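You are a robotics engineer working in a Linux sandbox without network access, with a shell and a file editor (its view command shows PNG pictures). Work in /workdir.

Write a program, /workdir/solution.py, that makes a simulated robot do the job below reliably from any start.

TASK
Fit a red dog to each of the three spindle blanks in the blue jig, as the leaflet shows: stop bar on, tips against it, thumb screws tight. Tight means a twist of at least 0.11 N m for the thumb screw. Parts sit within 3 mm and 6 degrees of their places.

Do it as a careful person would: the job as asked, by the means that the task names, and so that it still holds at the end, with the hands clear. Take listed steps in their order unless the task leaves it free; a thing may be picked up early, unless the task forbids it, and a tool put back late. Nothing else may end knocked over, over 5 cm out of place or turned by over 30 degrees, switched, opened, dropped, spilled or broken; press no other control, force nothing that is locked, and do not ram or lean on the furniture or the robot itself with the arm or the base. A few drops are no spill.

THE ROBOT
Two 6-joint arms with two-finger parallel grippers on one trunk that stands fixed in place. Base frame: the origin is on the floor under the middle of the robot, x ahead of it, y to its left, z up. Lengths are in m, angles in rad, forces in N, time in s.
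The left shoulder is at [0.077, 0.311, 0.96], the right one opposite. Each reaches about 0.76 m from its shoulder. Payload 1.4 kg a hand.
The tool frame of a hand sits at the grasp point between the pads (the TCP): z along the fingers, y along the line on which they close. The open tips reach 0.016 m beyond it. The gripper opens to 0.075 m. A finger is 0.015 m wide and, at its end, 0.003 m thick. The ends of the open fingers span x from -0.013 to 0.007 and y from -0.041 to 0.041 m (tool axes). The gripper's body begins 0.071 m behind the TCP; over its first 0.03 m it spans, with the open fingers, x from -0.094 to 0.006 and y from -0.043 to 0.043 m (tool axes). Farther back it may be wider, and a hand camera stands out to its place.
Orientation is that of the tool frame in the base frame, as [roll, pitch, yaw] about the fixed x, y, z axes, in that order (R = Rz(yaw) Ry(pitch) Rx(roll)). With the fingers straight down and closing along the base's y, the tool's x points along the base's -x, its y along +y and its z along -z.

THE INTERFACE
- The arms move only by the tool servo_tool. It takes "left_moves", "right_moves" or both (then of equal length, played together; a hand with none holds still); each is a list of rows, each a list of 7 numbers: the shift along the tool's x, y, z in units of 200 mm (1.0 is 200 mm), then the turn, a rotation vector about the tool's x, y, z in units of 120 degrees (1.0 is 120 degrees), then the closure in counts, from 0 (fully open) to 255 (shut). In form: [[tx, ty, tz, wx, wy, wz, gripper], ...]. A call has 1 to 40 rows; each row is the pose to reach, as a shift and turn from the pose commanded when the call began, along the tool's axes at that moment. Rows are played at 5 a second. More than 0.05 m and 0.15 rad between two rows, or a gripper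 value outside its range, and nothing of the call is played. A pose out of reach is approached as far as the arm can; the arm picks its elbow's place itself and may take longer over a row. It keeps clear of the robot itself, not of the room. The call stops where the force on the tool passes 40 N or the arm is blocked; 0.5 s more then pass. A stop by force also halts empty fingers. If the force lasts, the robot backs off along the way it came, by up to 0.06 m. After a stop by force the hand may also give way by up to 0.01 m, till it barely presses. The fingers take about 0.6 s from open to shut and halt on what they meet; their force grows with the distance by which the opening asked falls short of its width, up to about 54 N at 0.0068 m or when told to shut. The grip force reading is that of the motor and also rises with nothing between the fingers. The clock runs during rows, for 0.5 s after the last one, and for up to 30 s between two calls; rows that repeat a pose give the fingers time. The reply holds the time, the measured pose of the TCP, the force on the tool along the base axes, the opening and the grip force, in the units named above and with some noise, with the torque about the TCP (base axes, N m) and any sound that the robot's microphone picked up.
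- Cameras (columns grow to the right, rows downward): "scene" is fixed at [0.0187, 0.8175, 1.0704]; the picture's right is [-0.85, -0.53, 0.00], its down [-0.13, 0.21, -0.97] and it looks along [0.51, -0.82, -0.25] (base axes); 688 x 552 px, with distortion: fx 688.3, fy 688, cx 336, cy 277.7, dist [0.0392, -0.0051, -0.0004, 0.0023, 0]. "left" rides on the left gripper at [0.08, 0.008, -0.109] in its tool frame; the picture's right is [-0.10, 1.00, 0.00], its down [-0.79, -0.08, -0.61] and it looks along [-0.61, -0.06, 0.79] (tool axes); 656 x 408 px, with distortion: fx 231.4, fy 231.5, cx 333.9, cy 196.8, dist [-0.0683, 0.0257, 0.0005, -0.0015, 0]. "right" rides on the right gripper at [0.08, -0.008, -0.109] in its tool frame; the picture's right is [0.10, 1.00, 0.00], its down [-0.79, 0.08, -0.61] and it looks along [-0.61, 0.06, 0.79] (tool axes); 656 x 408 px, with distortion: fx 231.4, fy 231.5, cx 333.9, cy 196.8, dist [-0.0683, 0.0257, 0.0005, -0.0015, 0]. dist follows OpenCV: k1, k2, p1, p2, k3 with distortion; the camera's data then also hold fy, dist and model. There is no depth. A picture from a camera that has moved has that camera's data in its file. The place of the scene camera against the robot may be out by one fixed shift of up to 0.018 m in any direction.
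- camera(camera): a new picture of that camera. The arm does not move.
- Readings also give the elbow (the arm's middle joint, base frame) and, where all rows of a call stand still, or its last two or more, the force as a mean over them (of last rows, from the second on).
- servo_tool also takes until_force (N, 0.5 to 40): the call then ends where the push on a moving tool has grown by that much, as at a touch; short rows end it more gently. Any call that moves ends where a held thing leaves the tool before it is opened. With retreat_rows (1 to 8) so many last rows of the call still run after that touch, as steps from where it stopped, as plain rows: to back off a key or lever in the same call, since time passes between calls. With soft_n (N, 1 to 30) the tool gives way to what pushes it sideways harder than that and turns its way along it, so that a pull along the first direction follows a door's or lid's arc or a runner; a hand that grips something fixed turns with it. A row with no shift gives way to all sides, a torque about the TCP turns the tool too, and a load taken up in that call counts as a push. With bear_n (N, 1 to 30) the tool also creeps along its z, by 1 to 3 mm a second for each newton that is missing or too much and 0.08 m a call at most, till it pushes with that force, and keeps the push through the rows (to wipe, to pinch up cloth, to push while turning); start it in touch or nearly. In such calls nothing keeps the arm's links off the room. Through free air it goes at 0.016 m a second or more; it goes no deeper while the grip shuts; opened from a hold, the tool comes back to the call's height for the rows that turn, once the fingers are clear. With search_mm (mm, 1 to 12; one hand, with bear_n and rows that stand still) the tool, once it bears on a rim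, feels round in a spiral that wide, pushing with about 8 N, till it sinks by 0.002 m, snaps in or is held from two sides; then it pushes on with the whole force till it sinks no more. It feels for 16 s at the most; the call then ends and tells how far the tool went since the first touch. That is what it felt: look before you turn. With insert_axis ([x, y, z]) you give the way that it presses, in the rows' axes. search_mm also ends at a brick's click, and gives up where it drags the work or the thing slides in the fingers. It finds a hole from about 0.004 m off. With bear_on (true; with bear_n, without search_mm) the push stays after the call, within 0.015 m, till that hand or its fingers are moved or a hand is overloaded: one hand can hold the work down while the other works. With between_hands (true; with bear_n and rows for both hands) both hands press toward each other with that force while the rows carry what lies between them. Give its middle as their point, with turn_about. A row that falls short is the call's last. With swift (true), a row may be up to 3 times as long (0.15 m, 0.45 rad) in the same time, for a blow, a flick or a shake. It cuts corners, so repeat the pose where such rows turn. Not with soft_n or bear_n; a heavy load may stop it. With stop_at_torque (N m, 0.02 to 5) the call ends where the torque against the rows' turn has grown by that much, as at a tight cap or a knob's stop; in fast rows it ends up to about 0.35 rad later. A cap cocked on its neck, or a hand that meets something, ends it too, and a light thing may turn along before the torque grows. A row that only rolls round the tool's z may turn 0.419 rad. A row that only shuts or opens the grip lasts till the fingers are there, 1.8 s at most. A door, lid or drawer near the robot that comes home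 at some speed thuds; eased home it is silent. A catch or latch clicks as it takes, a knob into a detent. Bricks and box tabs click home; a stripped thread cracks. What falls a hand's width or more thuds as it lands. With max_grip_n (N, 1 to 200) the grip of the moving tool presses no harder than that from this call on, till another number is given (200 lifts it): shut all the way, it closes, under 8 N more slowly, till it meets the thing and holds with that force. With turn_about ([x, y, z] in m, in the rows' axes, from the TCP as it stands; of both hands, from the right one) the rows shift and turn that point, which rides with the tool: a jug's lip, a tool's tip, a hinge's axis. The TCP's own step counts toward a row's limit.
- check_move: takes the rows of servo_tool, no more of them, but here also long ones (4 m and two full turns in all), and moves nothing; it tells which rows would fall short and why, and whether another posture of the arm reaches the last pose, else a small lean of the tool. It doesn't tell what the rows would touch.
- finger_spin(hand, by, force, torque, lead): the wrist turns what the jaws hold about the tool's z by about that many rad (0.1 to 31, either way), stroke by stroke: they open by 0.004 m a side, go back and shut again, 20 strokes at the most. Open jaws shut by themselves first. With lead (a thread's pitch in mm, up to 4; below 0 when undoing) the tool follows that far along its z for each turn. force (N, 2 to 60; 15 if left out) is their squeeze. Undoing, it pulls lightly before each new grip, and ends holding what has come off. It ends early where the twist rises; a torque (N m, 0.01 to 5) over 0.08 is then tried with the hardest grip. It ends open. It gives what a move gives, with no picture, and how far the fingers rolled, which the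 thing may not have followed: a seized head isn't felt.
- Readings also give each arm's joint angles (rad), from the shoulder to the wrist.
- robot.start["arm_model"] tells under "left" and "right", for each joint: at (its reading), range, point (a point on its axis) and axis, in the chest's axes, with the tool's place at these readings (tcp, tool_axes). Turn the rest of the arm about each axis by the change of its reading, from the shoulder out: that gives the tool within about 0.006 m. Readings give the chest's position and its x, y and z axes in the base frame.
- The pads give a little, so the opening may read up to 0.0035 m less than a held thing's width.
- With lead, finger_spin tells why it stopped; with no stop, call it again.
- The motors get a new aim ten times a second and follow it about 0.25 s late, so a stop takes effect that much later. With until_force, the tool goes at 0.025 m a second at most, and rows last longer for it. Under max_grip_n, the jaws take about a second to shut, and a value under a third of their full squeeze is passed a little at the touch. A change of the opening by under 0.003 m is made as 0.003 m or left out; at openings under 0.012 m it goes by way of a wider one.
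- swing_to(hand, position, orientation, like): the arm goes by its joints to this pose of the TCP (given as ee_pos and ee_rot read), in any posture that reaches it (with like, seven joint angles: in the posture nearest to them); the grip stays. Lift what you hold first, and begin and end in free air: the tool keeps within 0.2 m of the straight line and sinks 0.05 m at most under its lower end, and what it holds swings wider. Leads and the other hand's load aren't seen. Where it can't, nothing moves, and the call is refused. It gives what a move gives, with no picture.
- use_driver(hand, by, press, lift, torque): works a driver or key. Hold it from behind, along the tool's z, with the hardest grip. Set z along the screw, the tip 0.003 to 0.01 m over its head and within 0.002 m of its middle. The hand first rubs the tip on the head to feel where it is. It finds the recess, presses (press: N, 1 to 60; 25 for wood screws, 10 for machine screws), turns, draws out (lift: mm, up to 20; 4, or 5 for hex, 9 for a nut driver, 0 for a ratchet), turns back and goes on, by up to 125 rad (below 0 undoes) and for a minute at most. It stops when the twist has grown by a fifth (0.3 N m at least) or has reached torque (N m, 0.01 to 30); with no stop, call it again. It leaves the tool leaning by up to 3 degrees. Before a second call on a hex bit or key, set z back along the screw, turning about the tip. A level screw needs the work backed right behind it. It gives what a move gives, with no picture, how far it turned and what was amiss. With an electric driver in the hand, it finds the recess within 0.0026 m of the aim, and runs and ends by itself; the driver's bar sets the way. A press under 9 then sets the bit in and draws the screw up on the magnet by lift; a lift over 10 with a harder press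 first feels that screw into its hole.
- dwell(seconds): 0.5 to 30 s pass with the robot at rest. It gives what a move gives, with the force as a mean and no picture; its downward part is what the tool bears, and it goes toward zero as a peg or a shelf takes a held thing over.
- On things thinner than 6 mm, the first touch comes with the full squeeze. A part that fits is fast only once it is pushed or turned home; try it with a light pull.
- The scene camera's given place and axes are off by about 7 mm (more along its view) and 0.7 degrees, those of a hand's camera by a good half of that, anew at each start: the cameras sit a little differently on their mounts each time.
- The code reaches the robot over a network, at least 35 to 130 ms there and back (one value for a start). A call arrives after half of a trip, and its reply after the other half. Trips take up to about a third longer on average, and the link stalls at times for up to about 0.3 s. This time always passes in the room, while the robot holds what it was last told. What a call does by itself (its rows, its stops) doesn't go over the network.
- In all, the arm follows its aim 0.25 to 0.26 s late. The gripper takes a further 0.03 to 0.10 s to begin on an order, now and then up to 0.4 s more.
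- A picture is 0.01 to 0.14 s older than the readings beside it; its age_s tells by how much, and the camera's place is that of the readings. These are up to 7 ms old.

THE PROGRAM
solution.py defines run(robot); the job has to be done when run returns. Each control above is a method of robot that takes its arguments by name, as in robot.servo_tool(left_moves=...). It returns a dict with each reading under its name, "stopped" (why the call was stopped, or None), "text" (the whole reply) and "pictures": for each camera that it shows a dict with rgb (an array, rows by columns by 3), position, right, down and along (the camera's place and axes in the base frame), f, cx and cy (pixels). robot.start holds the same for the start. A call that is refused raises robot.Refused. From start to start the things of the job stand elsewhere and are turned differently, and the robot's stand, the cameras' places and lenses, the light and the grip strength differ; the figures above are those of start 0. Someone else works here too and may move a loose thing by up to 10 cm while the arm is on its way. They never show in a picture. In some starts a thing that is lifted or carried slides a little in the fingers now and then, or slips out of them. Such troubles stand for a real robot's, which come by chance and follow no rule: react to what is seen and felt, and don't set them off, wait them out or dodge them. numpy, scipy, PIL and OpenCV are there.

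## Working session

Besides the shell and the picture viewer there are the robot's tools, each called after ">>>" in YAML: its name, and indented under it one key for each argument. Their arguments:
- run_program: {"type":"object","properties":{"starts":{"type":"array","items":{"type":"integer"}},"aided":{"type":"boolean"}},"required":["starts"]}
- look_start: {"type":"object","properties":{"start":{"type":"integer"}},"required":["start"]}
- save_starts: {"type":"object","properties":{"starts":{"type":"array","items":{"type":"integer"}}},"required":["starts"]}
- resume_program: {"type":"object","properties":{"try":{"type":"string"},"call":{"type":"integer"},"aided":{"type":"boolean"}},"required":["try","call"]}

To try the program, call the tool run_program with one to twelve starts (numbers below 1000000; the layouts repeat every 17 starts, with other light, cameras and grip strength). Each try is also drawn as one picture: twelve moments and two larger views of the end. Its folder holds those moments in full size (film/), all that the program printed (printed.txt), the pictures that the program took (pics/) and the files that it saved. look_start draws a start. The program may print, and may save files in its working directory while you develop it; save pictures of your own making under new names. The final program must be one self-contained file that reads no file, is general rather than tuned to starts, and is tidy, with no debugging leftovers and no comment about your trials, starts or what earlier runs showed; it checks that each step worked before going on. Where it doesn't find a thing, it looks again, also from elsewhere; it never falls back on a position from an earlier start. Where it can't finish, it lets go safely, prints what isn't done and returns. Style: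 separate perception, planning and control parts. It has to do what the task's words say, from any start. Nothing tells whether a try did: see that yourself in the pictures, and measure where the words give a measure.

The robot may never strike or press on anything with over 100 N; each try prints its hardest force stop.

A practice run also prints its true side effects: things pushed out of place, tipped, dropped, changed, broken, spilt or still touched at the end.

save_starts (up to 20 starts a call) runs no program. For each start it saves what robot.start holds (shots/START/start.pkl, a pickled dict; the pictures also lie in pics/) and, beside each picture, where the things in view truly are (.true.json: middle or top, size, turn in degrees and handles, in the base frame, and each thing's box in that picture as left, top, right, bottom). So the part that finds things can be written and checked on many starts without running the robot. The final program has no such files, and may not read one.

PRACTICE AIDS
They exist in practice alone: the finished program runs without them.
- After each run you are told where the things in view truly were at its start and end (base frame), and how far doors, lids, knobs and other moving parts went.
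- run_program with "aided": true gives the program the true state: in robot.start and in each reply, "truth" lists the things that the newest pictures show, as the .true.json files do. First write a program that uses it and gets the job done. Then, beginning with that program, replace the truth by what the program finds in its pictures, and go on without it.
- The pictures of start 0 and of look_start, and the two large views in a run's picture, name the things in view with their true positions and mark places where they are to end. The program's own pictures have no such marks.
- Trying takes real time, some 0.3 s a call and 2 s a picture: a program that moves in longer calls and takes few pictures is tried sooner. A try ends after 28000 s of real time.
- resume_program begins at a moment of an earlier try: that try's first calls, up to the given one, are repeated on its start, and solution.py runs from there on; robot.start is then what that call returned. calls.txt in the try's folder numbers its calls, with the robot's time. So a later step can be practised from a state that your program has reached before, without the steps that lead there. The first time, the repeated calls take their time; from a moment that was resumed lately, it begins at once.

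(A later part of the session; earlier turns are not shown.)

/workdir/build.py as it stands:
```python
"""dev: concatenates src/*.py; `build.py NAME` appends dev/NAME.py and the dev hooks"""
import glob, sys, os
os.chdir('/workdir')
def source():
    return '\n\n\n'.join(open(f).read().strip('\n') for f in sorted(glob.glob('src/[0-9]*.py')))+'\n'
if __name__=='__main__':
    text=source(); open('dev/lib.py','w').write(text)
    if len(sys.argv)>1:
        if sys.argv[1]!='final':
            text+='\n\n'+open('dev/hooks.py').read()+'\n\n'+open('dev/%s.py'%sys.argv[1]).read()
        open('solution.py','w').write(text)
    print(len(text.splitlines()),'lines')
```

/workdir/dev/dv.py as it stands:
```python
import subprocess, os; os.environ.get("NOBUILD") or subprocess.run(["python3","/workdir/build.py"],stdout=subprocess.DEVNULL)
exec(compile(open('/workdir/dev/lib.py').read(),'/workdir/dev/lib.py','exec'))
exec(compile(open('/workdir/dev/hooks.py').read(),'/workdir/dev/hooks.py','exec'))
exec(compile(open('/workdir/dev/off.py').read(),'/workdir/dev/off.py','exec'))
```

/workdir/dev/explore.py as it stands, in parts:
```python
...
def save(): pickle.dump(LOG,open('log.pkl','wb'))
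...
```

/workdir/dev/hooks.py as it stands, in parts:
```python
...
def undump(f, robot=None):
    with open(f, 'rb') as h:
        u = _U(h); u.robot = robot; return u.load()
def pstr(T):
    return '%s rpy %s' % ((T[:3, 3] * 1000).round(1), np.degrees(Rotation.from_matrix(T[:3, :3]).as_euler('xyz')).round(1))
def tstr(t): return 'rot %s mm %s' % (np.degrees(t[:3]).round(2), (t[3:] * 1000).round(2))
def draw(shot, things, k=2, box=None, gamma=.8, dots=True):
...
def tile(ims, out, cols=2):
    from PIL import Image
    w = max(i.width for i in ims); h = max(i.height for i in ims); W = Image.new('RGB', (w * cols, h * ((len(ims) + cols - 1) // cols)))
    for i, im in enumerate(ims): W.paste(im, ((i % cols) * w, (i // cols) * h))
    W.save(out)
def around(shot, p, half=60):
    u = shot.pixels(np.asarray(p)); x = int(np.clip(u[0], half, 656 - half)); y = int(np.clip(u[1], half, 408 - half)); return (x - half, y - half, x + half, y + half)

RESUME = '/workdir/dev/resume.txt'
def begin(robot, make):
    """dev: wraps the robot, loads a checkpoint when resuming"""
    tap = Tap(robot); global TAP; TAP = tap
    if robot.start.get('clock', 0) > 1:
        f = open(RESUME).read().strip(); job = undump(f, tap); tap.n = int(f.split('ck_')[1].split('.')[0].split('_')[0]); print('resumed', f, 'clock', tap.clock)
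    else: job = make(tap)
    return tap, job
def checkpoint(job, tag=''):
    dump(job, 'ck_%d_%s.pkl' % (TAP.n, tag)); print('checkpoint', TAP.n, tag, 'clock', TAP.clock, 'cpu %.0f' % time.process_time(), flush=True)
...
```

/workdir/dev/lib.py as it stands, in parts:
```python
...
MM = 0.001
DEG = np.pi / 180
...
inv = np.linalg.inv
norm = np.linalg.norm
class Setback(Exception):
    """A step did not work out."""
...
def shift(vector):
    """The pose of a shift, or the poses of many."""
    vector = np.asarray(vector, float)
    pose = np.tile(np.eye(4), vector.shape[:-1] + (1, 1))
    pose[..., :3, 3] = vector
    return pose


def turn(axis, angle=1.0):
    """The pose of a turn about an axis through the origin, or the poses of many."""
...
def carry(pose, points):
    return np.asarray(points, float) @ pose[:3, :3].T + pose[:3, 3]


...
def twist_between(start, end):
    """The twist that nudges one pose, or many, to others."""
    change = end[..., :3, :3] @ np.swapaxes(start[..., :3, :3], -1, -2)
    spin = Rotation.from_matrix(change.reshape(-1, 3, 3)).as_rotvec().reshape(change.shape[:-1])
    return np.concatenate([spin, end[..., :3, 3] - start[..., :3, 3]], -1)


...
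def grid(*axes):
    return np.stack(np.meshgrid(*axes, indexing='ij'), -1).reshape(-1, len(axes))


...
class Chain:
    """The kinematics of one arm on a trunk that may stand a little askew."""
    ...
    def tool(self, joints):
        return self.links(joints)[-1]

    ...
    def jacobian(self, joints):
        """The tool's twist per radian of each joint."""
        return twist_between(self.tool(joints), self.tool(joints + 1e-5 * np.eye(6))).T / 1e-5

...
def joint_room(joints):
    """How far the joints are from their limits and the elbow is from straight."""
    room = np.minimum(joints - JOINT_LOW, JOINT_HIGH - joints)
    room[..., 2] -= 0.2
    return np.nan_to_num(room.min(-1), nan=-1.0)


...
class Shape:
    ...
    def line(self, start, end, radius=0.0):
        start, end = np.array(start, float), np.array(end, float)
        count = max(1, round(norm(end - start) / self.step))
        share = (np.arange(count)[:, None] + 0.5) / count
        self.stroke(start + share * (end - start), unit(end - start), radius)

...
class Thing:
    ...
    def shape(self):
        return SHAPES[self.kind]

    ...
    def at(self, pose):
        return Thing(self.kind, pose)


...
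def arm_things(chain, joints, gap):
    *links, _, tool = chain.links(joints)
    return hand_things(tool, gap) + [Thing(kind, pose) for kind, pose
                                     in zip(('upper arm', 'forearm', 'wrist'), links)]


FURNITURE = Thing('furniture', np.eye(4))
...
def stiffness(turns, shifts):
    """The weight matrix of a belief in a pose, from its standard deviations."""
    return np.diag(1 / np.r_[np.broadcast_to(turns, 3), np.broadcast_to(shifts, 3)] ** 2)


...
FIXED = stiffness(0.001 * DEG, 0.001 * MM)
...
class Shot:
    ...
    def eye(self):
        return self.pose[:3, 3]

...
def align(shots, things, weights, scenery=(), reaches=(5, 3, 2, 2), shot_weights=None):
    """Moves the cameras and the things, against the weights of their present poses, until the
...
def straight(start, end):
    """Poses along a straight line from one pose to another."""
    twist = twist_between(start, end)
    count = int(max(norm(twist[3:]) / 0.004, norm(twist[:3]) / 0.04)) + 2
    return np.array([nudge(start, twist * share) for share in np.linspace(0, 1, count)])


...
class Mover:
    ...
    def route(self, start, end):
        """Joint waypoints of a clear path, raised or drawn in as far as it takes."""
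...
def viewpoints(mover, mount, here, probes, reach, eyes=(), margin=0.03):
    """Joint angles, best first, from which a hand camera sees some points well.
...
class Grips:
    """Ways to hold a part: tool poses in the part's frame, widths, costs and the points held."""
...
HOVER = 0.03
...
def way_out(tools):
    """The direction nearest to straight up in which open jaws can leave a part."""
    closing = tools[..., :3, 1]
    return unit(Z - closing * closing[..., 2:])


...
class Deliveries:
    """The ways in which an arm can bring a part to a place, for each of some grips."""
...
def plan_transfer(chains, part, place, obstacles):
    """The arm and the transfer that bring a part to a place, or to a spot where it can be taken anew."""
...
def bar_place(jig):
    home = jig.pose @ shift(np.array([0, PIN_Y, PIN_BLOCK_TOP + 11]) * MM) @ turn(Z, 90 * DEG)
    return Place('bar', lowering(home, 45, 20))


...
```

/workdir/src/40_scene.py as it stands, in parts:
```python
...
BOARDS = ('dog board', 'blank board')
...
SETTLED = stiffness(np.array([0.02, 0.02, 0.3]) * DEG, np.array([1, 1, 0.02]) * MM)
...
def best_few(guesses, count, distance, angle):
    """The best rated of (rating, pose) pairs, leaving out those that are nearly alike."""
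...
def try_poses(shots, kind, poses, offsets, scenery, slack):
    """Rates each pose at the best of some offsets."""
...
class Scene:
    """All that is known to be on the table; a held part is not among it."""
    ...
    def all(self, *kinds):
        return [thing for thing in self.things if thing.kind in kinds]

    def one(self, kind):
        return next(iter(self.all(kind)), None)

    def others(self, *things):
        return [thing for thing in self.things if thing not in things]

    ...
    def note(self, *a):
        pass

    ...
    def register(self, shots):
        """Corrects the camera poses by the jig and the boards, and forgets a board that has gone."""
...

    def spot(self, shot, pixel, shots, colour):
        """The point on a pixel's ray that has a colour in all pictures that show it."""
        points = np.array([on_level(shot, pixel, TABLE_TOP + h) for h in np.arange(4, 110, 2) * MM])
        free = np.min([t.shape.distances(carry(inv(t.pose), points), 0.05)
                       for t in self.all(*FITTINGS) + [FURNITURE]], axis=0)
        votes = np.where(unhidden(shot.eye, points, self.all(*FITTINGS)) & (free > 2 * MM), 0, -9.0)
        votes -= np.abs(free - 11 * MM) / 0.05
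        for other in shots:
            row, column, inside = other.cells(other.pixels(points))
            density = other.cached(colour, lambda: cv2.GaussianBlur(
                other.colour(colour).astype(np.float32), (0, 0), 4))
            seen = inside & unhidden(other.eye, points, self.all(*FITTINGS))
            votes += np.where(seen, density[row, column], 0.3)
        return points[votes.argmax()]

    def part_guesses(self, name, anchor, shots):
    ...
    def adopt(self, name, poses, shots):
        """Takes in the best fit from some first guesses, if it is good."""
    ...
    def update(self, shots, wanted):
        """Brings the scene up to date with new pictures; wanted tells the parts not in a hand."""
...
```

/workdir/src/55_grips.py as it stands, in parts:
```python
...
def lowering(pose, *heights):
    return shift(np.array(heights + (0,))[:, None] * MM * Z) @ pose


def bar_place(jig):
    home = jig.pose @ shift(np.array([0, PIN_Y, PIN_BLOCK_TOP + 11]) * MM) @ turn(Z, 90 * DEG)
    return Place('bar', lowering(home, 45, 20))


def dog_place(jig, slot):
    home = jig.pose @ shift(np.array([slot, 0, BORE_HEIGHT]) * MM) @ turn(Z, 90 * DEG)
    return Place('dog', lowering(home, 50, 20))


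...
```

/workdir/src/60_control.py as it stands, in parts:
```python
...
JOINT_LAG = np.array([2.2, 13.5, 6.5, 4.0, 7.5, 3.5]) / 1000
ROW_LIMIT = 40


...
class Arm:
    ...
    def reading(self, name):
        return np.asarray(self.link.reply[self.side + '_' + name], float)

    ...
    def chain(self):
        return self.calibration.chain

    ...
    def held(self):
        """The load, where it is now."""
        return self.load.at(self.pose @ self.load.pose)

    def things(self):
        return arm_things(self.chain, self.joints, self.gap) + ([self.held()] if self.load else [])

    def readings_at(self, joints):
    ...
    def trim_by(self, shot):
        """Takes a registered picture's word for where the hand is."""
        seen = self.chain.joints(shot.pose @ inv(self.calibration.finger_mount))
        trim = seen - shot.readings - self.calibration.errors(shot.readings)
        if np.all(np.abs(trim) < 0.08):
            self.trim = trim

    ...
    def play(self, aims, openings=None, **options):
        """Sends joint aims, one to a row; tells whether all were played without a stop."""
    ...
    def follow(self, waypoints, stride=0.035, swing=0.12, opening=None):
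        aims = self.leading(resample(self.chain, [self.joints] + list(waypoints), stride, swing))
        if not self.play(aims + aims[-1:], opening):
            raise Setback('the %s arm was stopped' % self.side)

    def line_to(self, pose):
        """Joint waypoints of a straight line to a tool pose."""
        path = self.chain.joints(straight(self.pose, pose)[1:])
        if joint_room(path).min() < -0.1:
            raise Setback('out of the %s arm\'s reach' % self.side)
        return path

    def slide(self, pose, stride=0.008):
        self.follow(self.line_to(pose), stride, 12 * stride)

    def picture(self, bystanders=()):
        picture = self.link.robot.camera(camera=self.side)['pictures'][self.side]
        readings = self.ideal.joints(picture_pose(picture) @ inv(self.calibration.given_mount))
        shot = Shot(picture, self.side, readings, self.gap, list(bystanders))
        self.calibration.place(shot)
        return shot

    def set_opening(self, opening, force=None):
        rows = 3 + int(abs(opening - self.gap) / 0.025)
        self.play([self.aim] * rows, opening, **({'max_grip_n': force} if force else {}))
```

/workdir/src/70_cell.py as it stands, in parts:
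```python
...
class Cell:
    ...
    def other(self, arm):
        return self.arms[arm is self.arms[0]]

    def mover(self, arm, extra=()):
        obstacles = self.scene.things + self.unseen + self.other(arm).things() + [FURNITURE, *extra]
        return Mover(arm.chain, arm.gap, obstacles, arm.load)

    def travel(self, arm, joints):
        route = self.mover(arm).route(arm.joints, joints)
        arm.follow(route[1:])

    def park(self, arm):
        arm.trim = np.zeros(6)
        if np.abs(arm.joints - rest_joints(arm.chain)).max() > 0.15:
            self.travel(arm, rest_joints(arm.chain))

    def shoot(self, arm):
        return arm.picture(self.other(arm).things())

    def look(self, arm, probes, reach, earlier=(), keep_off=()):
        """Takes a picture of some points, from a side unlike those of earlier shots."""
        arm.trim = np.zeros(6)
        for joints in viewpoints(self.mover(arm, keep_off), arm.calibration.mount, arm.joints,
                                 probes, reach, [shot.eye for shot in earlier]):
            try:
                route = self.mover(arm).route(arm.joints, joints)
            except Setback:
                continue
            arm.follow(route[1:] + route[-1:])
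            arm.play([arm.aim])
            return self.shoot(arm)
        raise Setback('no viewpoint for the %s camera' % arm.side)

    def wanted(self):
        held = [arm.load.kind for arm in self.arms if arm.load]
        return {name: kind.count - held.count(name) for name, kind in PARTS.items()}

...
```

```bash
cd /workdir && cat > /tmp/a.py <<'E'
exec(open('/workdir/dev/dv.py').read())
L=pickle.load(open(sys.argv[1],'rb')); ch=Chain('left')
np.set_printoptions(precision=1,suppress=True,linewidth=200)
last=None
for tag,aim,q,F,M,tg,cl in L:
    e=twist_between(ch.tool(aim),ch.tool(q)); J=M[[0,1,3,4,5,6]]
    s='%-7s lag%s  raw%s off mm%s'%(tag,(aim-q)*1e3,(J-q)*1e3,e[3:]*1e3)
    if last is not None: s+=' mv%s'%((q-last)*1e3)
    last=q
    print(s)
E
python3 /tmp/a.py runs/011_start0/ctl.pkl
```

```text
arrive  lag[  0.8  10.5  -4.4 -10.9  12.2   4.2]  raw[ 0.5 -0.9  0.8 -0.6  2.3  1.3] off mm[-3.   0.1  2.1]
same    lag[  0.8  10.7  -4.2 -11.2  12.2   4.2]  raw[ 0.5 -0.8  1.  -1.   2.3  1.3] off mm[-3.   0.1  2.2] mv[ 0.  -0.1 -0.2  0.3  0.   0. ]
same    lag[  0.9  10.4  -3.8 -11.4  12.2   4.3]  raw[ 0.6 -0.1  1.5 -1.1  2.4  1.4] off mm[-2.9  0.1  2.2] mv[-0.1  0.3 -0.5  0.2 -0.1 -0.1]
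same    lag[  0.9  10.4  -3.8 -11.4  12.2   4.3]  raw[ 0.6 -0.1  1.5 -1.1  2.4  1.4] off mm[-2.9  0.1  2.2] mv[0. 0. 0. 0. 0. 0.]
same    lag[ 0.1 10.9 -5.5 -8.8 10.1  4. ]  raw[-0.3  0.5 -0.3  1.5  0.2  1.1] off mm[-2.9 -0.   2.2] mv[ 0.9 -0.6  1.8 -2.6  2.2  0.3]
tiny    lag[ 0.2 10.6 -5.  -9.  10.2  4.1]  raw[-0.2  0.2  0.2  1.3  0.3  1.2] off mm[-2.8 -0.   2.2] mv[-0.1  0.3 -0.5  0.2 -0.1 -0.1]
tiny    lag[ 0.2 10.6 -5.  -9.  10.2  4.1]  raw[-0.2  0.2 -1.8  1.3  0.3  1.2] off mm[-2.8 -0.   2.2] mv[0. 0. 0. 0. 0. 0.]
tiny    lag[ 0.3 10.3 -4.5 -9.1 10.2  4.2]  raw[-0.1 -0.2 -1.3  1.2  0.3  1.3] off mm[-2.7 -0.   2.2] mv[-0.1  0.3 -0.5  0.2 -0.1 -0.1]
tiny    lag[ -0.2  10.   -3.4 -10.5   8.7   2.1]  raw[-0.6 -0.5 -0.2 -0.2 -1.1 -0.8] off mm[-2.7 -0.1  2.3] mv[ 0.5  0.3 -1.1  1.4  1.5  2.1]
tiny    lag[ -0.2  10.   -3.4 -10.5   8.7   2.2]  raw[-0.6 -0.5 -0.2 -0.2 -1.1 -0.8] off mm[-2.7 -0.1  2.3] mv[0. 0. 0. 0. 0. 0.]
tiny    lag[ -0.1   9.7  -3.  -10.6   8.8   2.3]  raw[-0.4 -0.8  0.3 -0.3 -1.1 -0.7] off mm[-2.6 -0.1  2.3] mv[-0.1  0.3 -0.5  0.2 -0.1 -0.1]
tiny    lag[ -0.1   9.7  -3.  -10.6   8.8   2.3]  raw[-0.4 -0.8  0.3 -0.3 -1.1 -0.7] off mm[-2.6 -0.1  2.3] mv[0. 0. 0. 0. 0. 0.]
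tiny    lag[ -0.1   9.7  -3.  -10.6   8.8   2.3]  raw[-0.4 -0.8  0.3 -0.3 -0.1 -0.7] off mm[-2.6 -0.1  2.3] mv[0. 0. 0. 0. 0. 0.]
j6      lag[ -0.2   9.2  -2.2 -10.9   8.8   5.2]  raw[-0.5 -1.3  1.1 -0.7 -0.1 -0.8] off mm[-2.5 -0.1  2.3] mv[ 0.1  0.5 -0.8  0.3  0.1  0.1]
j6      lag[ -0.2   9.2  -2.2 -10.9   8.8   8.2]  raw[-0.5 -1.3  1.1 -0.7 -0.1 -0.8] off mm[-2.5  0.   2.3] mv[0. 0. 0. 0. 0. 0.]
j6      lag[-0.1  9.8 -4.2  0.2  2.6  2.6]  raw[-0.4 -0.7 -0.9  1.5 -0.3  0.6] off mm[-0.5 -0.1  3.3] mv[ -0.1  -0.6   2.  -11.2   6.2   8.6]
j6      lag[ 0.   9.5 -3.7  0.1  2.7  5.7]  raw[-0.3 -1.  -0.4  1.4 -0.2  0.7] off mm[-0.4 -0.   3.3] mv[-0.1  0.3 -0.5  0.2 -0.1 -0.1]
j6      lag[-1.4  9.8 -4.2  2.   1.2  3.5]  raw[ 0.2  1.3 -1.9  0.3 -0.7 -0.5] off mm[-0.4 -0.7  3.5] mv[ 1.5 -0.3  0.5 -1.9  1.5  5.2]
j6      lag[-0.1  9.7 -3.2  0.9  3.3  7.4]  raw[ 1.5 -0.8 -1.  -0.8  1.4  0.4] off mm[-0.2 -0.2  3.6] mv[-1.3  0.1 -0.9  1.1 -2.1 -0.9]
j6      lag[ 0.5  9.4 -3.7  2.2  1.9  3.4]  raw[ 0.1 -1.1 -0.5  0.5 -1.   0.4] off mm[ 0.1 -0.   3.5] mv[-0.5  0.3  0.5 -1.3  1.4  7. ]
j6      lag[ 0.5  9.4 -3.7  2.2  1.9  6.4]  raw[ 0.1 -1.1 -0.5  0.5 -1.   0.4] off mm[0.1 0.1 3.5] mv[0. 0. 0. 0. 0. 0.]
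j1      lag[ 0.9  9.  -3.3  1.6  0.3  4.2]  raw[-0.4  0.5 -1.1 -0.1 -2.6 -0.8] off mm[0.3 0.5 3.4] mv[ 2.5  0.4 -0.4  0.6  1.5  2.1]
j1      lag[ 3.5  9.7 -4.3  2.9  2.6  2.7]  raw[ 0.2  1.2 -2.   1.1 -0.3 -0.3] off mm[0.8 1.3 3.5] mv[ 0.4 -0.7  0.9 -1.2 -2.3  1.5]
j1      lag[ 4.3  8.7 -1.8  0.8  1.3  0.9]  raw[-0.   0.3  0.5  1.1 -0.6 -0.1] off mm[1.2 1.6 3.7] mv[ 2.2  0.9 -2.5  2.1  1.3  1.8]
j1      lag[ 1.7  8.4 -2.6  2.1  1.5 -1.1]  raw[-0.7 -0.  -0.4  2.4 -0.4 -0.1] off mm[0.6 0.3 3.4] mv[ 5.7  0.3  0.8 -1.3 -0.2  2. ]
j1      lag[ 2.5  8.7 -2.7  2.4  2.6  0.4]  raw[-0.8  0.2 -0.4  2.6  0.7  1.4] off mm[0.8 0.5 3.5] mv[ 2.1 -0.2  0.1 -0.3 -1.1 -1.6]
j1      lag[ 3.9  8.5 -2.   1.5  2.2  4.5]  raw[1.6 0.1 0.3 1.8 0.3 1.5] off mm[1.2 1.4 3.6] mv[ 1.6  0.1 -0.7  0.9  0.5 -4. ]
j1      lag[ 3.   8.4 -2.1  1.3  1.   2.9]  raw[-1.3 -0.  -1.9  1.6 -0.8 -0.1] off mm[1.  1.2 3.5] mv[3.9 0.1 0.2 0.2 1.1 1.6]
j1      lag[ 2.7  8.1 -0.7 -0.4  2.2  2.5]  raw[ 1.4 -0.4 -0.5 -0.1  0.3 -0.5] off mm[0.8 0.8 3.6] mv[ 3.3  0.3 -1.4  1.7 -1.1  0.4]
j4      lag[ 2.7  8.1 -0.7  2.6  2.2  2.5]  raw[ 1.4 -0.4 -0.5 -0.1  0.3 -0.5] off mm[1.4 0.5 3.9] mv[0. 0. 0. 0. 0. 0.]
j4      lag[ 2.7  8.6 -2.2  5.2  1.6  2. ]  raw[-0.7  0.1 -1.9  0.5 -0.3 -1. ] off mm[1.6 0.4 3.9] mv[ 0.  -0.5  1.5  0.4  0.6  0.5]
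j4      lag[ 2.9  8.6 -2.7  8.7  1.7  2.2]  raw[-0.5  0.2 -2.4  1.  -0.2 -0.8] off mm[2.1 0.2 4.2] mv[-0.2 -0.   0.5 -0.5 -0.1 -0.2]
j4      lag[ 3.3  7.2  0.1 -1.1  4.1  3.6]  raw[-0.1 -1.3  0.4 -0.8  2.3  0.6] off mm[0.9 0.8 3.3] mv[-0.4  1.5 -2.8 12.8 -2.4 -1.4]
j4      lag[ 2.6  7.9 -1.9  4.6  2.1  3.5]  raw[-0.7 -0.6 -1.6  1.9  0.2  0.5] off mm[1.4 0.4 3.6] mv[ 0.7 -0.7  2.  -2.7  2.1  0.1]
j4      lag[ 2.6  7.6 -0.9  6.4  0.9  1.9]  raw[-0.7 -0.9 -0.6  0.7 -1.  -1.2] off mm[2.1 0.2 4. ] mv[-0.   0.3 -1.   1.2  1.2  1.7]
j4      lag[2.1 7.2 0.1 8.1 2.1 2.8]  raw[ 0.7 -1.2  0.3 -0.6  0.2 -0.2] off mm[ 2.4 -0.5  4.3] mv[ 0.6  0.4 -1.   1.3 -1.2 -0.9]
j4      lag[ 2.1  6.9 -1.4  0.3  1.6  1.4]  raw[ 0.8  0.4  0.9 -1.4 -0.3 -1.6] off mm[0.6 0.6 2.8] mv[-0.1  0.3  1.5 10.9  0.5  1.4]
j3      lag[1.9 6.7 1.9 0.1 1.5 1.2]  raw[ 0.6  0.3  1.2 -1.6 -0.4 -1.8] off mm[1.4 0.  3.8] mv[ 0.2  0.2 -0.3  0.2  0.1  0.2]
j3      lag[2.  7.4 2.9 3.4 0.8 1.9]  raw[ 0.7  0.9 -0.8  1.7 -1.1 -1.1] off mm[ 2.4 -0.3  4.8] mv[-0.1 -0.6  2.  -3.3  0.7 -0.6]
j3      lag[2.5 7.4 0.7 1.1 1.9 1.6]  raw[ 1.1  0.9  1.  -0.6 -0.9 -1.4] off mm[1.4 0.3 3.8] mv[-0.4 -0.   5.2  2.3 -1.1  0.3]
j3      lag[2.3 7.2 4.1 1.  1.8 1.4]  raw[ 0.9  0.7  1.3 -1.8 -1.1  0.4] off mm[ 2.3 -0.3  4.8] mv[ 0.2  0.2 -0.3  0.2  0.1  0.2]
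j3      lag[2.9 7.5 5.7 2.2 2.2 2. ]  raw[-0.5  1.  -0.  -0.6 -0.7  0.9] off mm[ 3.1 -0.5  5.6] mv[-0.6 -0.3  1.3 -1.2 -0.3 -0.5]
j3      lag[ 1.8  6.3  8.6 -4.4  2.3  1.2]  raw[ 0.5 -0.2 -0.1 -0.1 -0.6  0.2] off mm[ 2.3 -0.7  5.3] mv[ 1.   1.2  0.1  6.5 -0.1  0.7]
j3      lag[2.  6.2 5.2 0.3 3.3 2.4]  raw[ 0.7 -0.2 -1.5  2.6  0.5  1.4] off mm[ 2.2 -0.7  4.6] mv[-0.2  0.   6.4 -4.6 -1.1 -1.2]
j3      lag[2.4 5.4 5.5 0.2 2.8 1.7]  raw[ 1.1  0.9  0.8  0.5 -0.   0.7] off mm[ 2.4 -0.5  4.3] mv[-0.4  0.9  2.7  0.   0.5  0.7]
j4slow  lag[ 1.2  6.  -4.  10.8  3.2  2.7]  raw[ 0.9 -0.4 -1.8  2.   1.3  1.7] off mm[ 1.5 -0.7  2.5] mv[ 1.2 -0.7  9.5 -4.5 -0.3 -1. ]
j4slow  lag[ 1.2  6.  -3.9  8.6  2.7  1.2]  raw[-0.2 -0.5  0.3 -1.1  0.8  0.2] off mm[ 1.2 -0.5  2.3] mv[ 0.   0.1 -0.1  8.1  0.5  1.5]
j4slow  lag[ 2.7  4.9 -0.4 -1.3  2.7  0.3]  raw[-0.6 -1.6  1.9 -1.  -0.2 -0.7] off mm[0.5 0.8 2. ] mv[-1.5  1.1 -3.5 15.9 -0.   0.9]
j4slow  lag[ 0.9  5.8 -3.6  6.5  1.5  1.1]  raw[ 0.5  1.4 -1.4  0.8 -0.4  0.1] off mm[ 0.8 -0.2  2.1] mv[ 1.8 -1.   3.2 -1.8  1.2 -0.8]
j4slow  lag[ 1.   6.2 -4.6 13.1  1.6  1.2]  raw[ 0.6  1.7 -2.3  2.4 -0.3  0.2] off mm[ 1.9 -0.8  2.6] mv[-0.1 -0.3  1.  -0.7 -0.  -0.1]
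j4slow  lag[ 1.7  4.5 -0.4 -0.6  3.3  1.3]  raw[ 0.4  0.  -0.1 -1.3  0.4  0.3] off mm[0.3 0.2 1.8] mv[-0.7  1.7 -4.2 19.7 -1.8 -0.1]
j4slow  lag[1.3 4.1 0.2 5.1 3.1 0.9]  raw[-0.  -0.3  0.5  0.4  1.2 -0.1] off mm[ 1.5 -0.7  2.4] mv[ 0.4  0.4 -0.6  0.4  0.2  0.4]
j4slow  lag[ 0.9  4.5 -0.4 11.2  2.9  0.6]  raw[ 0.5  0.1 -0.2  0.5  1.  -0.5] off mm[ 2.4 -1.5  2.9] mv[ 0.4 -0.4  0.6 -0.1  0.2  0.4]
swing   lag[ 0.1  5.2 -1.1  0.3  1.9  1.2]  raw[-0.3  0.8 -0.8  0.6 -1.   0.2] off mm[ 0.1 -0.3  2.1] mv[ 0.8 -0.7  0.7 13.9  1.  -0.6]
swing   lag[ 1.2  3.6  1.5  0.2  2.2 -0.1]  raw[-0.1 -0.8  1.8 -2.5 -0.7 -1.1] off mm[ 0.9 -0.3  2.1] mv[-1.1  1.6 -2.6  3.2 -0.3  1.3]
swing   lag[ 1.2  3.8  1.7  2.8  2.2 -0.1]  raw[-0.1 -0.7  1.9 -2.9 -0.7 -1.1] off mm[ 1.5 -0.6  2.5] mv[ 0.  -0.2 -0.2  0.3  0.   0. ]
swing   lag[1.  4.2 0.1 7.5 3.1 1.5]  raw[ 0.6 -0.3  0.3 -1.2  0.2  0.5] off mm[ 1.9 -1.1  2.5] mv[ 0.2 -0.4  1.6 -1.7 -0.9 -1.6]
swing   lag[ 1.   4.  -1.3 -3.   4.5  1.9]  raw[ 0.6 -0.4 -1.   0.3  1.6  0.9] off mm[-0.7  0.2  1.1] mv[ 0.   0.2  1.3 13.5 -1.4 -0.4]
swing   lag[ 2.1  6.  -3.2  1.9  3.8  2.5]  raw[ 0.8  1.6 -2.9  2.2  0.9  1.5] off mm[0.2 0.4 1.8] mv[-1.1 -2.   1.9 -1.8  0.7 -0.6]
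swing   lag[ 1.   6.3 -4.   1.8  3.   1.5]  raw[-0.3  1.8 -3.7  3.   0.1  0.5] off mm[-0.2  0.2  1.7] mv[ 1.1 -0.2  0.8  3.1  0.7  1. ]
swing   lag[ 1.   6.1 -4.2  5.1  3.   1.5]  raw[-0.3  1.7 -3.9  3.4  0.1  0.5] off mm[ 0.4 -0.2  1.8] mv[ 0.   0.2  0.2 -0.3  0.   0. ]
```

```bash
cd /workdir && python3 - <<'E'
import re
p='src/40_scene.py'; s=open(p).read()
s=s.replace('''    def spot(self, shot, pixel, shots, colour):''','''    def track(self, shots, part, weight, reaches=(6, 4, 3, 2, 2)):
        """Fits the cameras and a part together; tells whether the part was where it was expected."""
        marks = self.all('jig', *BOARDS)
        fit = align(shots, marks + [part], [FIXED if m.kind == 'jig' else SETTLED for m in marks]
                    + [weight], self.others(part, *marks), reaches)
        self.note('track', part.kind, fit.match.round(2), fit.support, twist_between(part.pose, fit.poses[-1]))
        if fit.match[-1] < 0.45 or fit.support[-1] < 20:
            return False
        part.pose = fit.poses[-1]
        for shot, pose, weight in zip(shots, fit.poses, fit.weights):
            shot.pose, shot.weight = pose, weight
        return True

    def spot(self, shot, pixel, shots, colour):''')
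open(p,'w').write(s)
p='src/60_control.py'; s=open(p).read()
s=s.replace('''ROW_LIMIT = 40
''','''JOINT_STIFFNESS = np.array([80, 80, 80, 10, 10, 10])
ROW_LIMIT = 40
''')
s=s.replace('''    def things(self):
        return arm_things(self.chain, self.joints, self.gap) + ([self.held()] if self.load else [])
''','''    def things(self):
        return arm_things(self.chain, self.joints, self.gap)
''')
s=s.replace('''    def picture(self, bystanders=()):''','''    def push_lead(self, force, point, moment=np.zeros(3)):
        """How far the aim must lead the joints for the hand to push with a force at a point."""
        wrench = np.r_[moment + np.cross(point - self.pose[:3, 3], force), force]
        return self.chain.jacobian(self.joints).T @ wrench / JOINT_STIFFNESS

    def picture(self, bystanders=()):''')
open(p,'w').write(s)
p='src/70_cell.py'; s=open(p).read()
s=s.replace('''        obstacles = self.scene.things + self.unseen + self.other(arm).things() + [FURNITURE, *extra]
''','''        other = self.other(arm)
        obstacles = self.scene.things + self.unseen + other.things() + [FURNITURE, *extra]
        obstacles += [other.held()] if other.load else []
''')
s=s.replace('''    def look(self, arm, probes, reach, earlier=(), keep_off=()):
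        """Takes a picture of some points, from a side unlike those of earlier shots."""
        arm.trim = np.zeros(6)
        for joints in viewpoints(self.mover(arm, keep_off), arm.calibration.mount, arm.joints,
                                 probes, reach, [shot.eye for shot in earlier]):
''','''    def point_camera(self, arm, probes, reach, eyes=(), keep_off=()):
        """Turns a camera on some points, from a side unlike those of some other eyes."""
        arm.trim = np.zeros(6)
        for joints in viewpoints(self.mover(arm, keep_off), arm.calibration.mount, arm.joints,
                                 probes, reach, eyes):
''')
s=s.replace('''            arm.follow(route[1:] + route[-1:])
            arm.play([arm.aim])
            return self.shoot(arm)
        raise Setback('no viewpoint for the %s camera' % arm.side)
''','''            arm.follow(route[1:])
            arm.play([arm.aim])
            return
        raise Setback('no viewpoint for the %s camera' % arm.side)

    def look(self, arm, probes, reach, earlier=()):
        self.point_camera(arm, probes, reach, [shot.eye for shot in earlier])
        return self.shoot(arm)
''')
open(p,'w').write(s)
E
cat > src/75_handling.py <<'E'
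# ======================================================================================
# Handling: taking parts up, carrying them and setting them down
# ======================================================================================

INSPECTED = stiffness(1.5 * DEG, 1.2 * MM)
HELD = stiffness(4 * DEG, 4 * MM)
IN_JAWS = stiffness(np.array([3, 12, 3]) * DEG, np.array([2.5, 0.6, 2.5]) * MM)
LIFT = {'bar': 0.035, 'dog': 0.05, 'blank': 0.03, 'screw': 0.035}


def probes_on(part):
    points = part.shape.points
    return carry(part.pose, points[::len(points) // 40])


class Handler(Cell):
    """Moves parts about the cell."""

    def nearest_arm(self, point):
        return min(self.arms, key=lambda arm: norm(arm.chain.base[:3, 3] - point))

    def inspect(self, part):
        """Looks closely at a loose part; gives it as it lies now."""
        arm, shots = self.nearest_arm(part.middle), []
        self.park(self.other(arm))
        arm.set_opening(0.06)
        for _ in range(2):
            shots.append(self.look(arm, probes_on(part), (0.13, 0.25), shots))
        self.scene.register(shots)
        self.scene.things.remove(part)
        found = self.scene.adopt(
            part.kind, [part.pose] + self.scene.part_guesses(part.kind, part.pose[:3, 3], shots), shots)
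        part = self.scene.things[-1]
        self.scene.update(shots, self.wanted())
        if not found or part not in self.scene.things:
            raise Setback('a part is not where it was')
        return part

    def take(self, arm, part, transfer):
        """Grips a part, steering by the hand's camera, and lifts it."""
        self.park(self.other(arm))
        approach, up = inv(part.pose) @ transfer.tool, way_out(transfer.tool)
        self.travel(arm, arm.line_from(shift(HOVER * up) @ transfer.tool))
        arm.set_opening(transfer.opening)
        for height in (0.4 * HOVER, 0):
            shot = self.shoot(arm)
            if not self.scene.track([shot], part, INSPECTED):
                raise Setback('the %s is not where it was' % part.kind)
            arm.trim_by(shot)
            arm.slide(shift(height * up) @ part.pose @ approach)
        arm.set_opening(0)
        self.scene.things.remove(part)
        arm.load = part.at(inv(transfer.grip))
        self.scene.note('gap', arm.gap, transfer.width)
        arm.slide(shift(LIFT[part.kind] * Z) @ arm.pose)
        self.check_hold(arm)

    def check_hold(self, arm):
        """Sees how the load lies in the jaws."""
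        shot = self.shoot(arm)
        shot.pose, shot.bystanders = arm.calibration.finger_mount, []
        near = np.arange(-6, 7, 1.5) * MM
        turns = turn(Y, np.arange(-24, 25, 6) * DEG)
        guesses = try_poses([shot], arm.load.kind, turns @ arm.load.pose, grid(near, [0], near), [], 1)
        fits = [align([shot], [arm.load.at(pose)], [IN_JAWS], shot_weights=[FIXED])
                for pose in [arm.load.pose] + best_few(guesses, 3, 0.003, 8 * DEG)]
        fit = max(fits, key=lambda fit: fit.match[0] * fit.support[0] / (fit.support[0] + 20))
        self.scene.note('hold', [(f.match[0].round(2), f.support[0]) for f in fits], twist_between(arm.load.pose, fit.poses[1]))
        arm.load.pose = fit.poses[1]

    def way_in(self, arm, place):
        """The poses along which the arm can bring its load to a place, if it can."""
        hold = Grips(inv(arm.load.pose)[None], np.array([arm.gap]), np.zeros(1))
        return Deliveries(arm.chain, place, hold, self.scene.things + [FURNITURE]).best(0)[0]

    def bring(self, arm, way):
        """Carries the load to the start of its way in, and has the other camera watch."""
        helper, tools = self.other(arm), way @ inv(arm.load.pose)
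        self.park(helper)
        self.travel(arm, arm.line_from(tools[0]))
        keep_off = [thing for tool in (tools[-1], shift(HOVER * Z) @ tools[0])
                    for thing in arm_things(arm.chain, arm.chain.joints(tool), arm.gap)]
        helper.set_opening(0.06)
        self.point_camera(helper, probes_on(arm.load.at(way[1])), (0.12, 0.28),
                          [(tools[1] @ arm.calibration.mount)[:3, 3]], keep_off)

    def observe(self, arm):
        """Measures the load against the jig with both cameras; gives its pose."""
        shots, part = [self.shoot(arm), self.shoot(self.other(arm))], arm.held()
        if not self.scene.track(shots, part, HELD):
            raise Setback('the %s is not in the hand as expected' % part.kind)
        arm.trim_by(shots[0])
        arm.load.pose = inv(arm.pose) @ part.pose
        return part.pose

    def move_load(self, arm, pose, stride=0.008):
        arm.slide(pose @ inv(arm.load.pose), stride)
E
python3 - <<'E'
p='/workdir/src/60_control.py'; s=open(p).read()
s=s.replace('''    def line_to(self, pose):
        """Joint waypoints of a straight line to a tool pose."""
        path = self.chain.joints(straight(self.pose, pose)[1:])
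        if joint_room(path).min() < -0.1:
            raise Setback('out of the %s arm\\'s reach' % self.side)
        return path

    def slide(self, pose, stride=0.008):
        self.follow(self.line_to(pose), stride, 12 * stride)
''','''    def joints_for(self, poses):
        joints = self.chain.joints(poses)
        if joint_room(np.atleast_2d(joints)).min() < -0.1:
            raise Setback('out of the %s arm\\'s reach' % self.side)
        return joints

    def slide(self, pose, stride=0.008):
        """Goes to a tool pose in a straight line."""
        self.follow(self.joints_for(straight(self.pose, pose)[1:]), stride, 12 * stride)
''')
open(p,'w').write(s)
p='/workdir/src/75_handling.py'; s=open(p).read()
s=s.replace('arm.line_from(','arm.joints_for(')
open(p,'w').write(s)
p='/workdir/dev/hooks.py'; s=open(p).read()
s+='''
def _fmt(x):
    if isinstance(x, np.ndarray) and x.shape == (6,): return tstr(x)
    if isinstance(x, (float, np.floating)): return '%.4g' % x
    if isinstance(x, (list, tuple)): return '(' + ' '.join(_fmt(y) for y in x) + ')'
    return str(x)
QUIET = {'sight', 'fitting', 'leaflet'}
def _note(s, *a):
    if a[0] not in QUIET and 'TAP' in globals(): print('#%d' % TAP.n, *[_fmt(x) for x in a], flush=True)
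Scene.note = _note
_track = Scene.track
def _tracked(s, shots, part, *a, **k):
    ok = _track(s, shots, part, *a, **k)
    if 'TAP' in globals() and DRAW:
        tile([draw(sh, s.others(part) + [part], 3, around(sh, part.middle, 90)) for sh in shots], 'tr_%03d.png' % TAP.n, len(shots))
    return ok
DRAW = True
Scene.track = _tracked
def injig(cell, pose):
    return inv(cell.scene.one('jig').pose) @ pose
'''
s=s.replace("f = open(RESUME).read().strip(); job = undump(f, tap);","f = open(RESUME).read().strip(); job = undump(f, tap); job.__class__ = make; job.arms[0].link.reply = robot.start;")
open(p,'w').write(s)
E
cat > dev/x_bar.py <<'E'
def run(robot):
    tap, cell = begin(robot, Handler)
    try:
        part = cell.inspect(cell.scene.one('bar')); print('bar', pstr(part.pose))
        place = bar_place(cell.scene.one('jig'))
        k, tr = plan_transfer([a.chain for a in cell.arms], part, place, cell.scene.others(part) + [FURNITURE]); arm = cell.arms[k]
        print(arm.side, 'cost', tr.cost, 'grip', pstr(tr.grip), 'tool', pstr(tr.tool), tr.place is place)
        cell.take(arm, part, tr)
        way = cell.way_in(arm, place); cell.bring(arm, way)
        cell.observe(arm); cell.move_load(arm, way[1])
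        for _ in range(2):
            print('err', tstr(twist_between(way[1], cell.observe(arm)))); cell.move_load(arm, way[1]); print('  by readings', tstr(twist_between(way[1], arm.held().pose)))
        checkpoint(cell, 'barhover')
        cell.move_load(arm, way[2], 0.004); print('home', tstr(twist_between(way[2], arm.held().pose)), arm.reading('force'))
        print('err', tstr(twist_between(way[2], cell.observe(arm))))
    except Exception: traceback.print_exc(file=sys.stdout)
E
python3 build.py x_bar
```

```text
2122 lines
```

>>> resume_program:
  try: "010_start0"
  call: 64

```text
start 0: the program ran to its end; ended at 199 s after 32 calls; force stops 0; side effects: stop bar is still touched; stop bar does not stay where it was left; picture: runs/012_start0/film.png
truly, at the start (base frame, m): stop bar middle [0.605, 0.275, 0.761], turned -4.0 degrees; carrier dog middle [0.54, 0.34, 0.784], turned -94.0 degrees; spindle blank middle [0.517, -0.192, 0.77], turned 147.0 degrees; carrier dog middle [0.535, 0.28, 0.784], turned -94.0 degrees; spindle blank middle [0.565, -0.206, 0.77], turned 73.0 degrees; carrier dog middle [0.531, 0.221, 0.784], turned -94.0 degrees; spindle blank middle [0.613, -0.22, 0.77], turned 0.0 degrees; thumb screw middle [0.421, 0.458, 0.751], turned 104.0 degrees; thumb screw middle [0.38, 0.369, 0.751], turned -44.0 degrees; thumb screw middle [0.383, 0.175, 0.751], turned -163.0 degrees; dog board middle [0.535, 0.28, 0.763], turned -94.0 degrees
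truly, at the end (base frame, m): stop bar middle [0.538, 0.114, 0.823], turned 90.0 degrees; carrier dog middle [0.54, 0.34, 0.784], turned -94.0 degrees; spindle blank middle [0.517, -0.192, 0.77], turned 147.0 degrees; carrier dog middle [0.535, 0.28, 0.784], turned -94.0 degrees; spindle blank middle [0.565, -0.206, 0.77], turned 73.0 degrees; carrier dog middle [0.531, 0.221, 0.784], turned -94.0 degrees; spindle blank middle [0.613, -0.22, 0.77], turned 0.0 degrees; thumb screw middle [0.421, 0.458, 0.751], turned 104.0 degrees; thumb screw middle [0.38, 0.369, 0.751], turned -44.0 degrees; thumb screw middle [0.383, 0.175, 0.751], turned -163.0 degrees; dog board middle [0.535, 0.28, 0.763], turned -94.0 degrees; dog fitting leaflet middle [0.8, 0.161, 0.873], turned -79.0 degrees; blank board middle [0.565, -0.206, 0.755], turned -107.0 degrees
resumed /workdir/runs/010_start0/ck_64_survey.pkl clock 131.8
bar [588.2 283.4 761.5] rpy [ 0.  -0.2 -3.3]
left cost 2.0463503996602697 grip [-0.   1.2 15.1] rpy [180.  12.  90.] tool [586.5 284.6 776.5] rpy [170.6  11.8  84.8] True
#74 track bar [0.93 0.97 0.   1.  ] [ 89. 316.   0. 293.] rot [ 0.18 -0.52  0.39] mm [-0.56  0.43  0.23]
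#76 track bar [0.97 0.97 0.   1.  ] [ 29. 263.   0. 293.] rot [ 0.1   0.06 -0.06] mm [-0.14 -0.45  0.11]
#78 gap 0.0154 0.016
#80 hold ((0.97 177) (0.97 177) (0.97 176) (0.57 157)) rot [ 0.72 -0.63  0.07] mm [-2.27 -0.29  1.03]
#86 track bar [0.9  0.95 0.94 0.98] [1332.  605.  306.  312.] rot [ 1.82 -0.84  0.27] mm [-0.01  1.02 -1.33]
#89 track bar [0.89 0.96 0.95 0.99] [1208.  531.  317.  320.] rot [ 0.27 -0.5  -0.06] mm [-0.59 -1.33  1.1 ]
err rot [ 0.71  0.03 -0.13] mm [-2.34  0.06  8.31]
  by readings rot [ 0.31  0.15 -0.09] mm [-2.42  0.21  7.95]
#92 track bar [0.89 0.95 0.94 0.98] [1212.  531.  321.  309.] rot [-0.05 -0.02  0.01] mm [ 0.13 -0.11  0.41]
err rot [ 0.26  0.14 -0.09] mm [-2.29  0.1   8.35]
  by readings rot [ 0.27  0.14 -0.03] mm [-2.29  0.1   8.25]
checkpoint 93 barhover clock 196.4 cpu 31
home rot [-0.02  0.14 -0.09] mm [-1.95  0.03 26.66] [ 0.2 -0.2 12.4]
#96 track bar [0.88 0.96 0.94 0.98] [1216.  528.  323.  307.] rot [-0.06 -0.1   0.05] mm [-0.29  0.08  1.62]
err rot [-0.08  0.04 -0.04] mm [-2.23  0.12 28.28]
```

```bash
cd /workdir/runs/012_start0 && python3 -c "
from PIL import Image
a=Image.open('tr_076.png');b=Image.open('tr_086.png');c=Image.open('tr_092.png')
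W=Image.new('RGB',(1620,1080));W.paste(a,(0,0));W.paste(b,(540,0));W.paste(c,(540,540));W.save('/tmp/m.png')"
```

```text
(no output)
```

View /tmp/m.png

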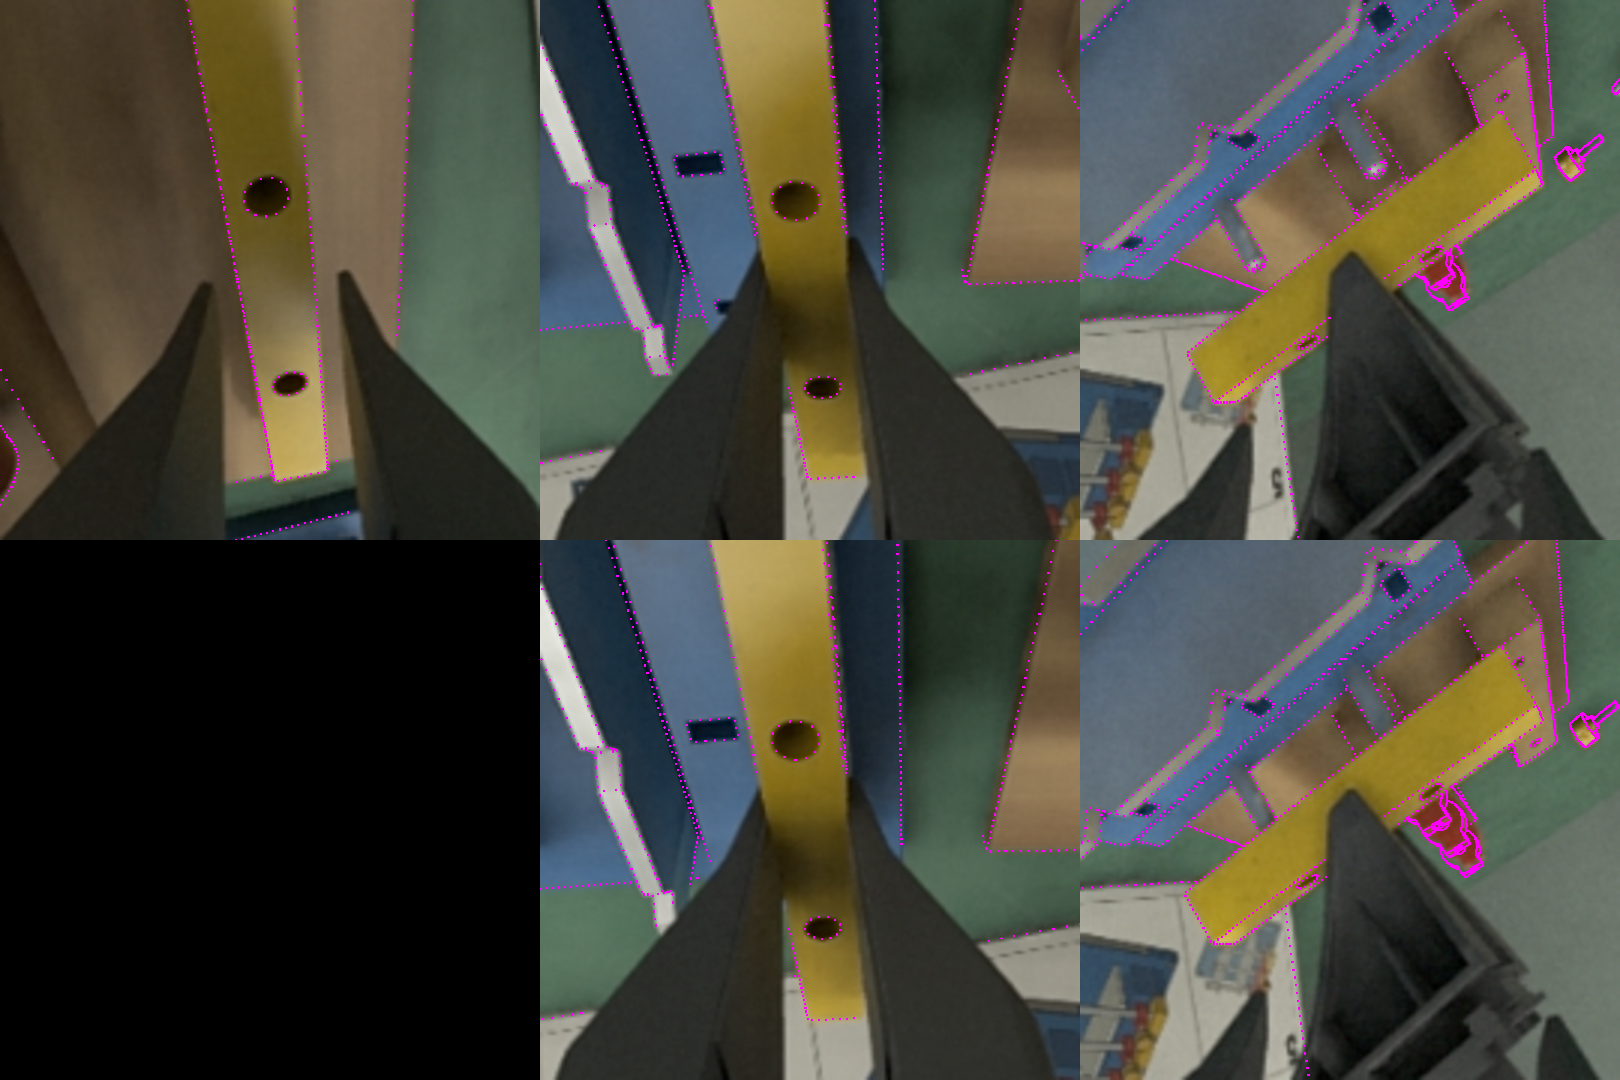

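```bash
cd /workdir && python3 - <<'E'
p='src/55_grips.py'; s=open(p).read()
s=s.replace("lowering(home, 45, 20)","lowering(home, 48, 35)").replace("lowering(home, 50, 20)","lowering(home, 54, 41)")
open(p,'w').write(s)
E
cat > dev/x_kick.py <<'E'
def run(robot):
    tap, cell = begin(robot, Handler)
    try:
        arm = cell.arms[0]; place = bar_place(cell.scene.one('jig')); way = cell.way_in(arm, place)
        cell.move_load(arm, way[0]); L = []
        base = arm.readings
        arm.play([base] * 3)
        for j, K in ((0, .010), (2, .02), (3, .028), (4, .028)):
            for mode in (0, 1):
              R = []
              for k in range(8):
                e = np.eye(6)[j]; q0 = arm.readings; aim = arm.aim.copy()
                if mode == 0: arm.play([aim + K * e] * 2 + [aim] * 2)
                else: arm.play([aim + K * e] * 2 + [aim + K * e * f for f in (.66, .33, 0, 0)])
                t = twist_between(arm.ideal.tool(aim), arm.ideal.tool(arm.readings))
                R.append(np.r_[(arm.readings - aim) * 1e3, t[3:] * 1e3])
              R = np.array(R); print('J%d mode %d' % (j + 1, mode), 'own', R[:, j].round(1), 'sd', R.std(0).round(2))
        for k in range(4):
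            arm.play([arm.aim + [0, 0, 0, .028 * (-1) ** k, .028 * (-1) ** k, 0]] * 3)
            before = arm.held().pose; print('vision-readings', tstr(twist_between(before, cell.observe(arm))))
    except Exception: traceback.print_exc(file=sys.stdout)
E
python3 build.py x_kick; ls /workdir/runs/012_start0/ck_*barhover.pkl > dev/resume.txt; cat dev/resume.txt; tail -8 runs/012_start0/calls.txt
```

```text
2127 lines
/workdir/runs/012_start0/ck_93_barhover.pkl
89 192.9 s camera
90 194.6 s servo_tool
91 194.7 s camera
92 194.8 s camera
93 196.4 s servo_tool
94 198.8 s servo_tool
95 198.9 s camera
96 198.9 s camera
```

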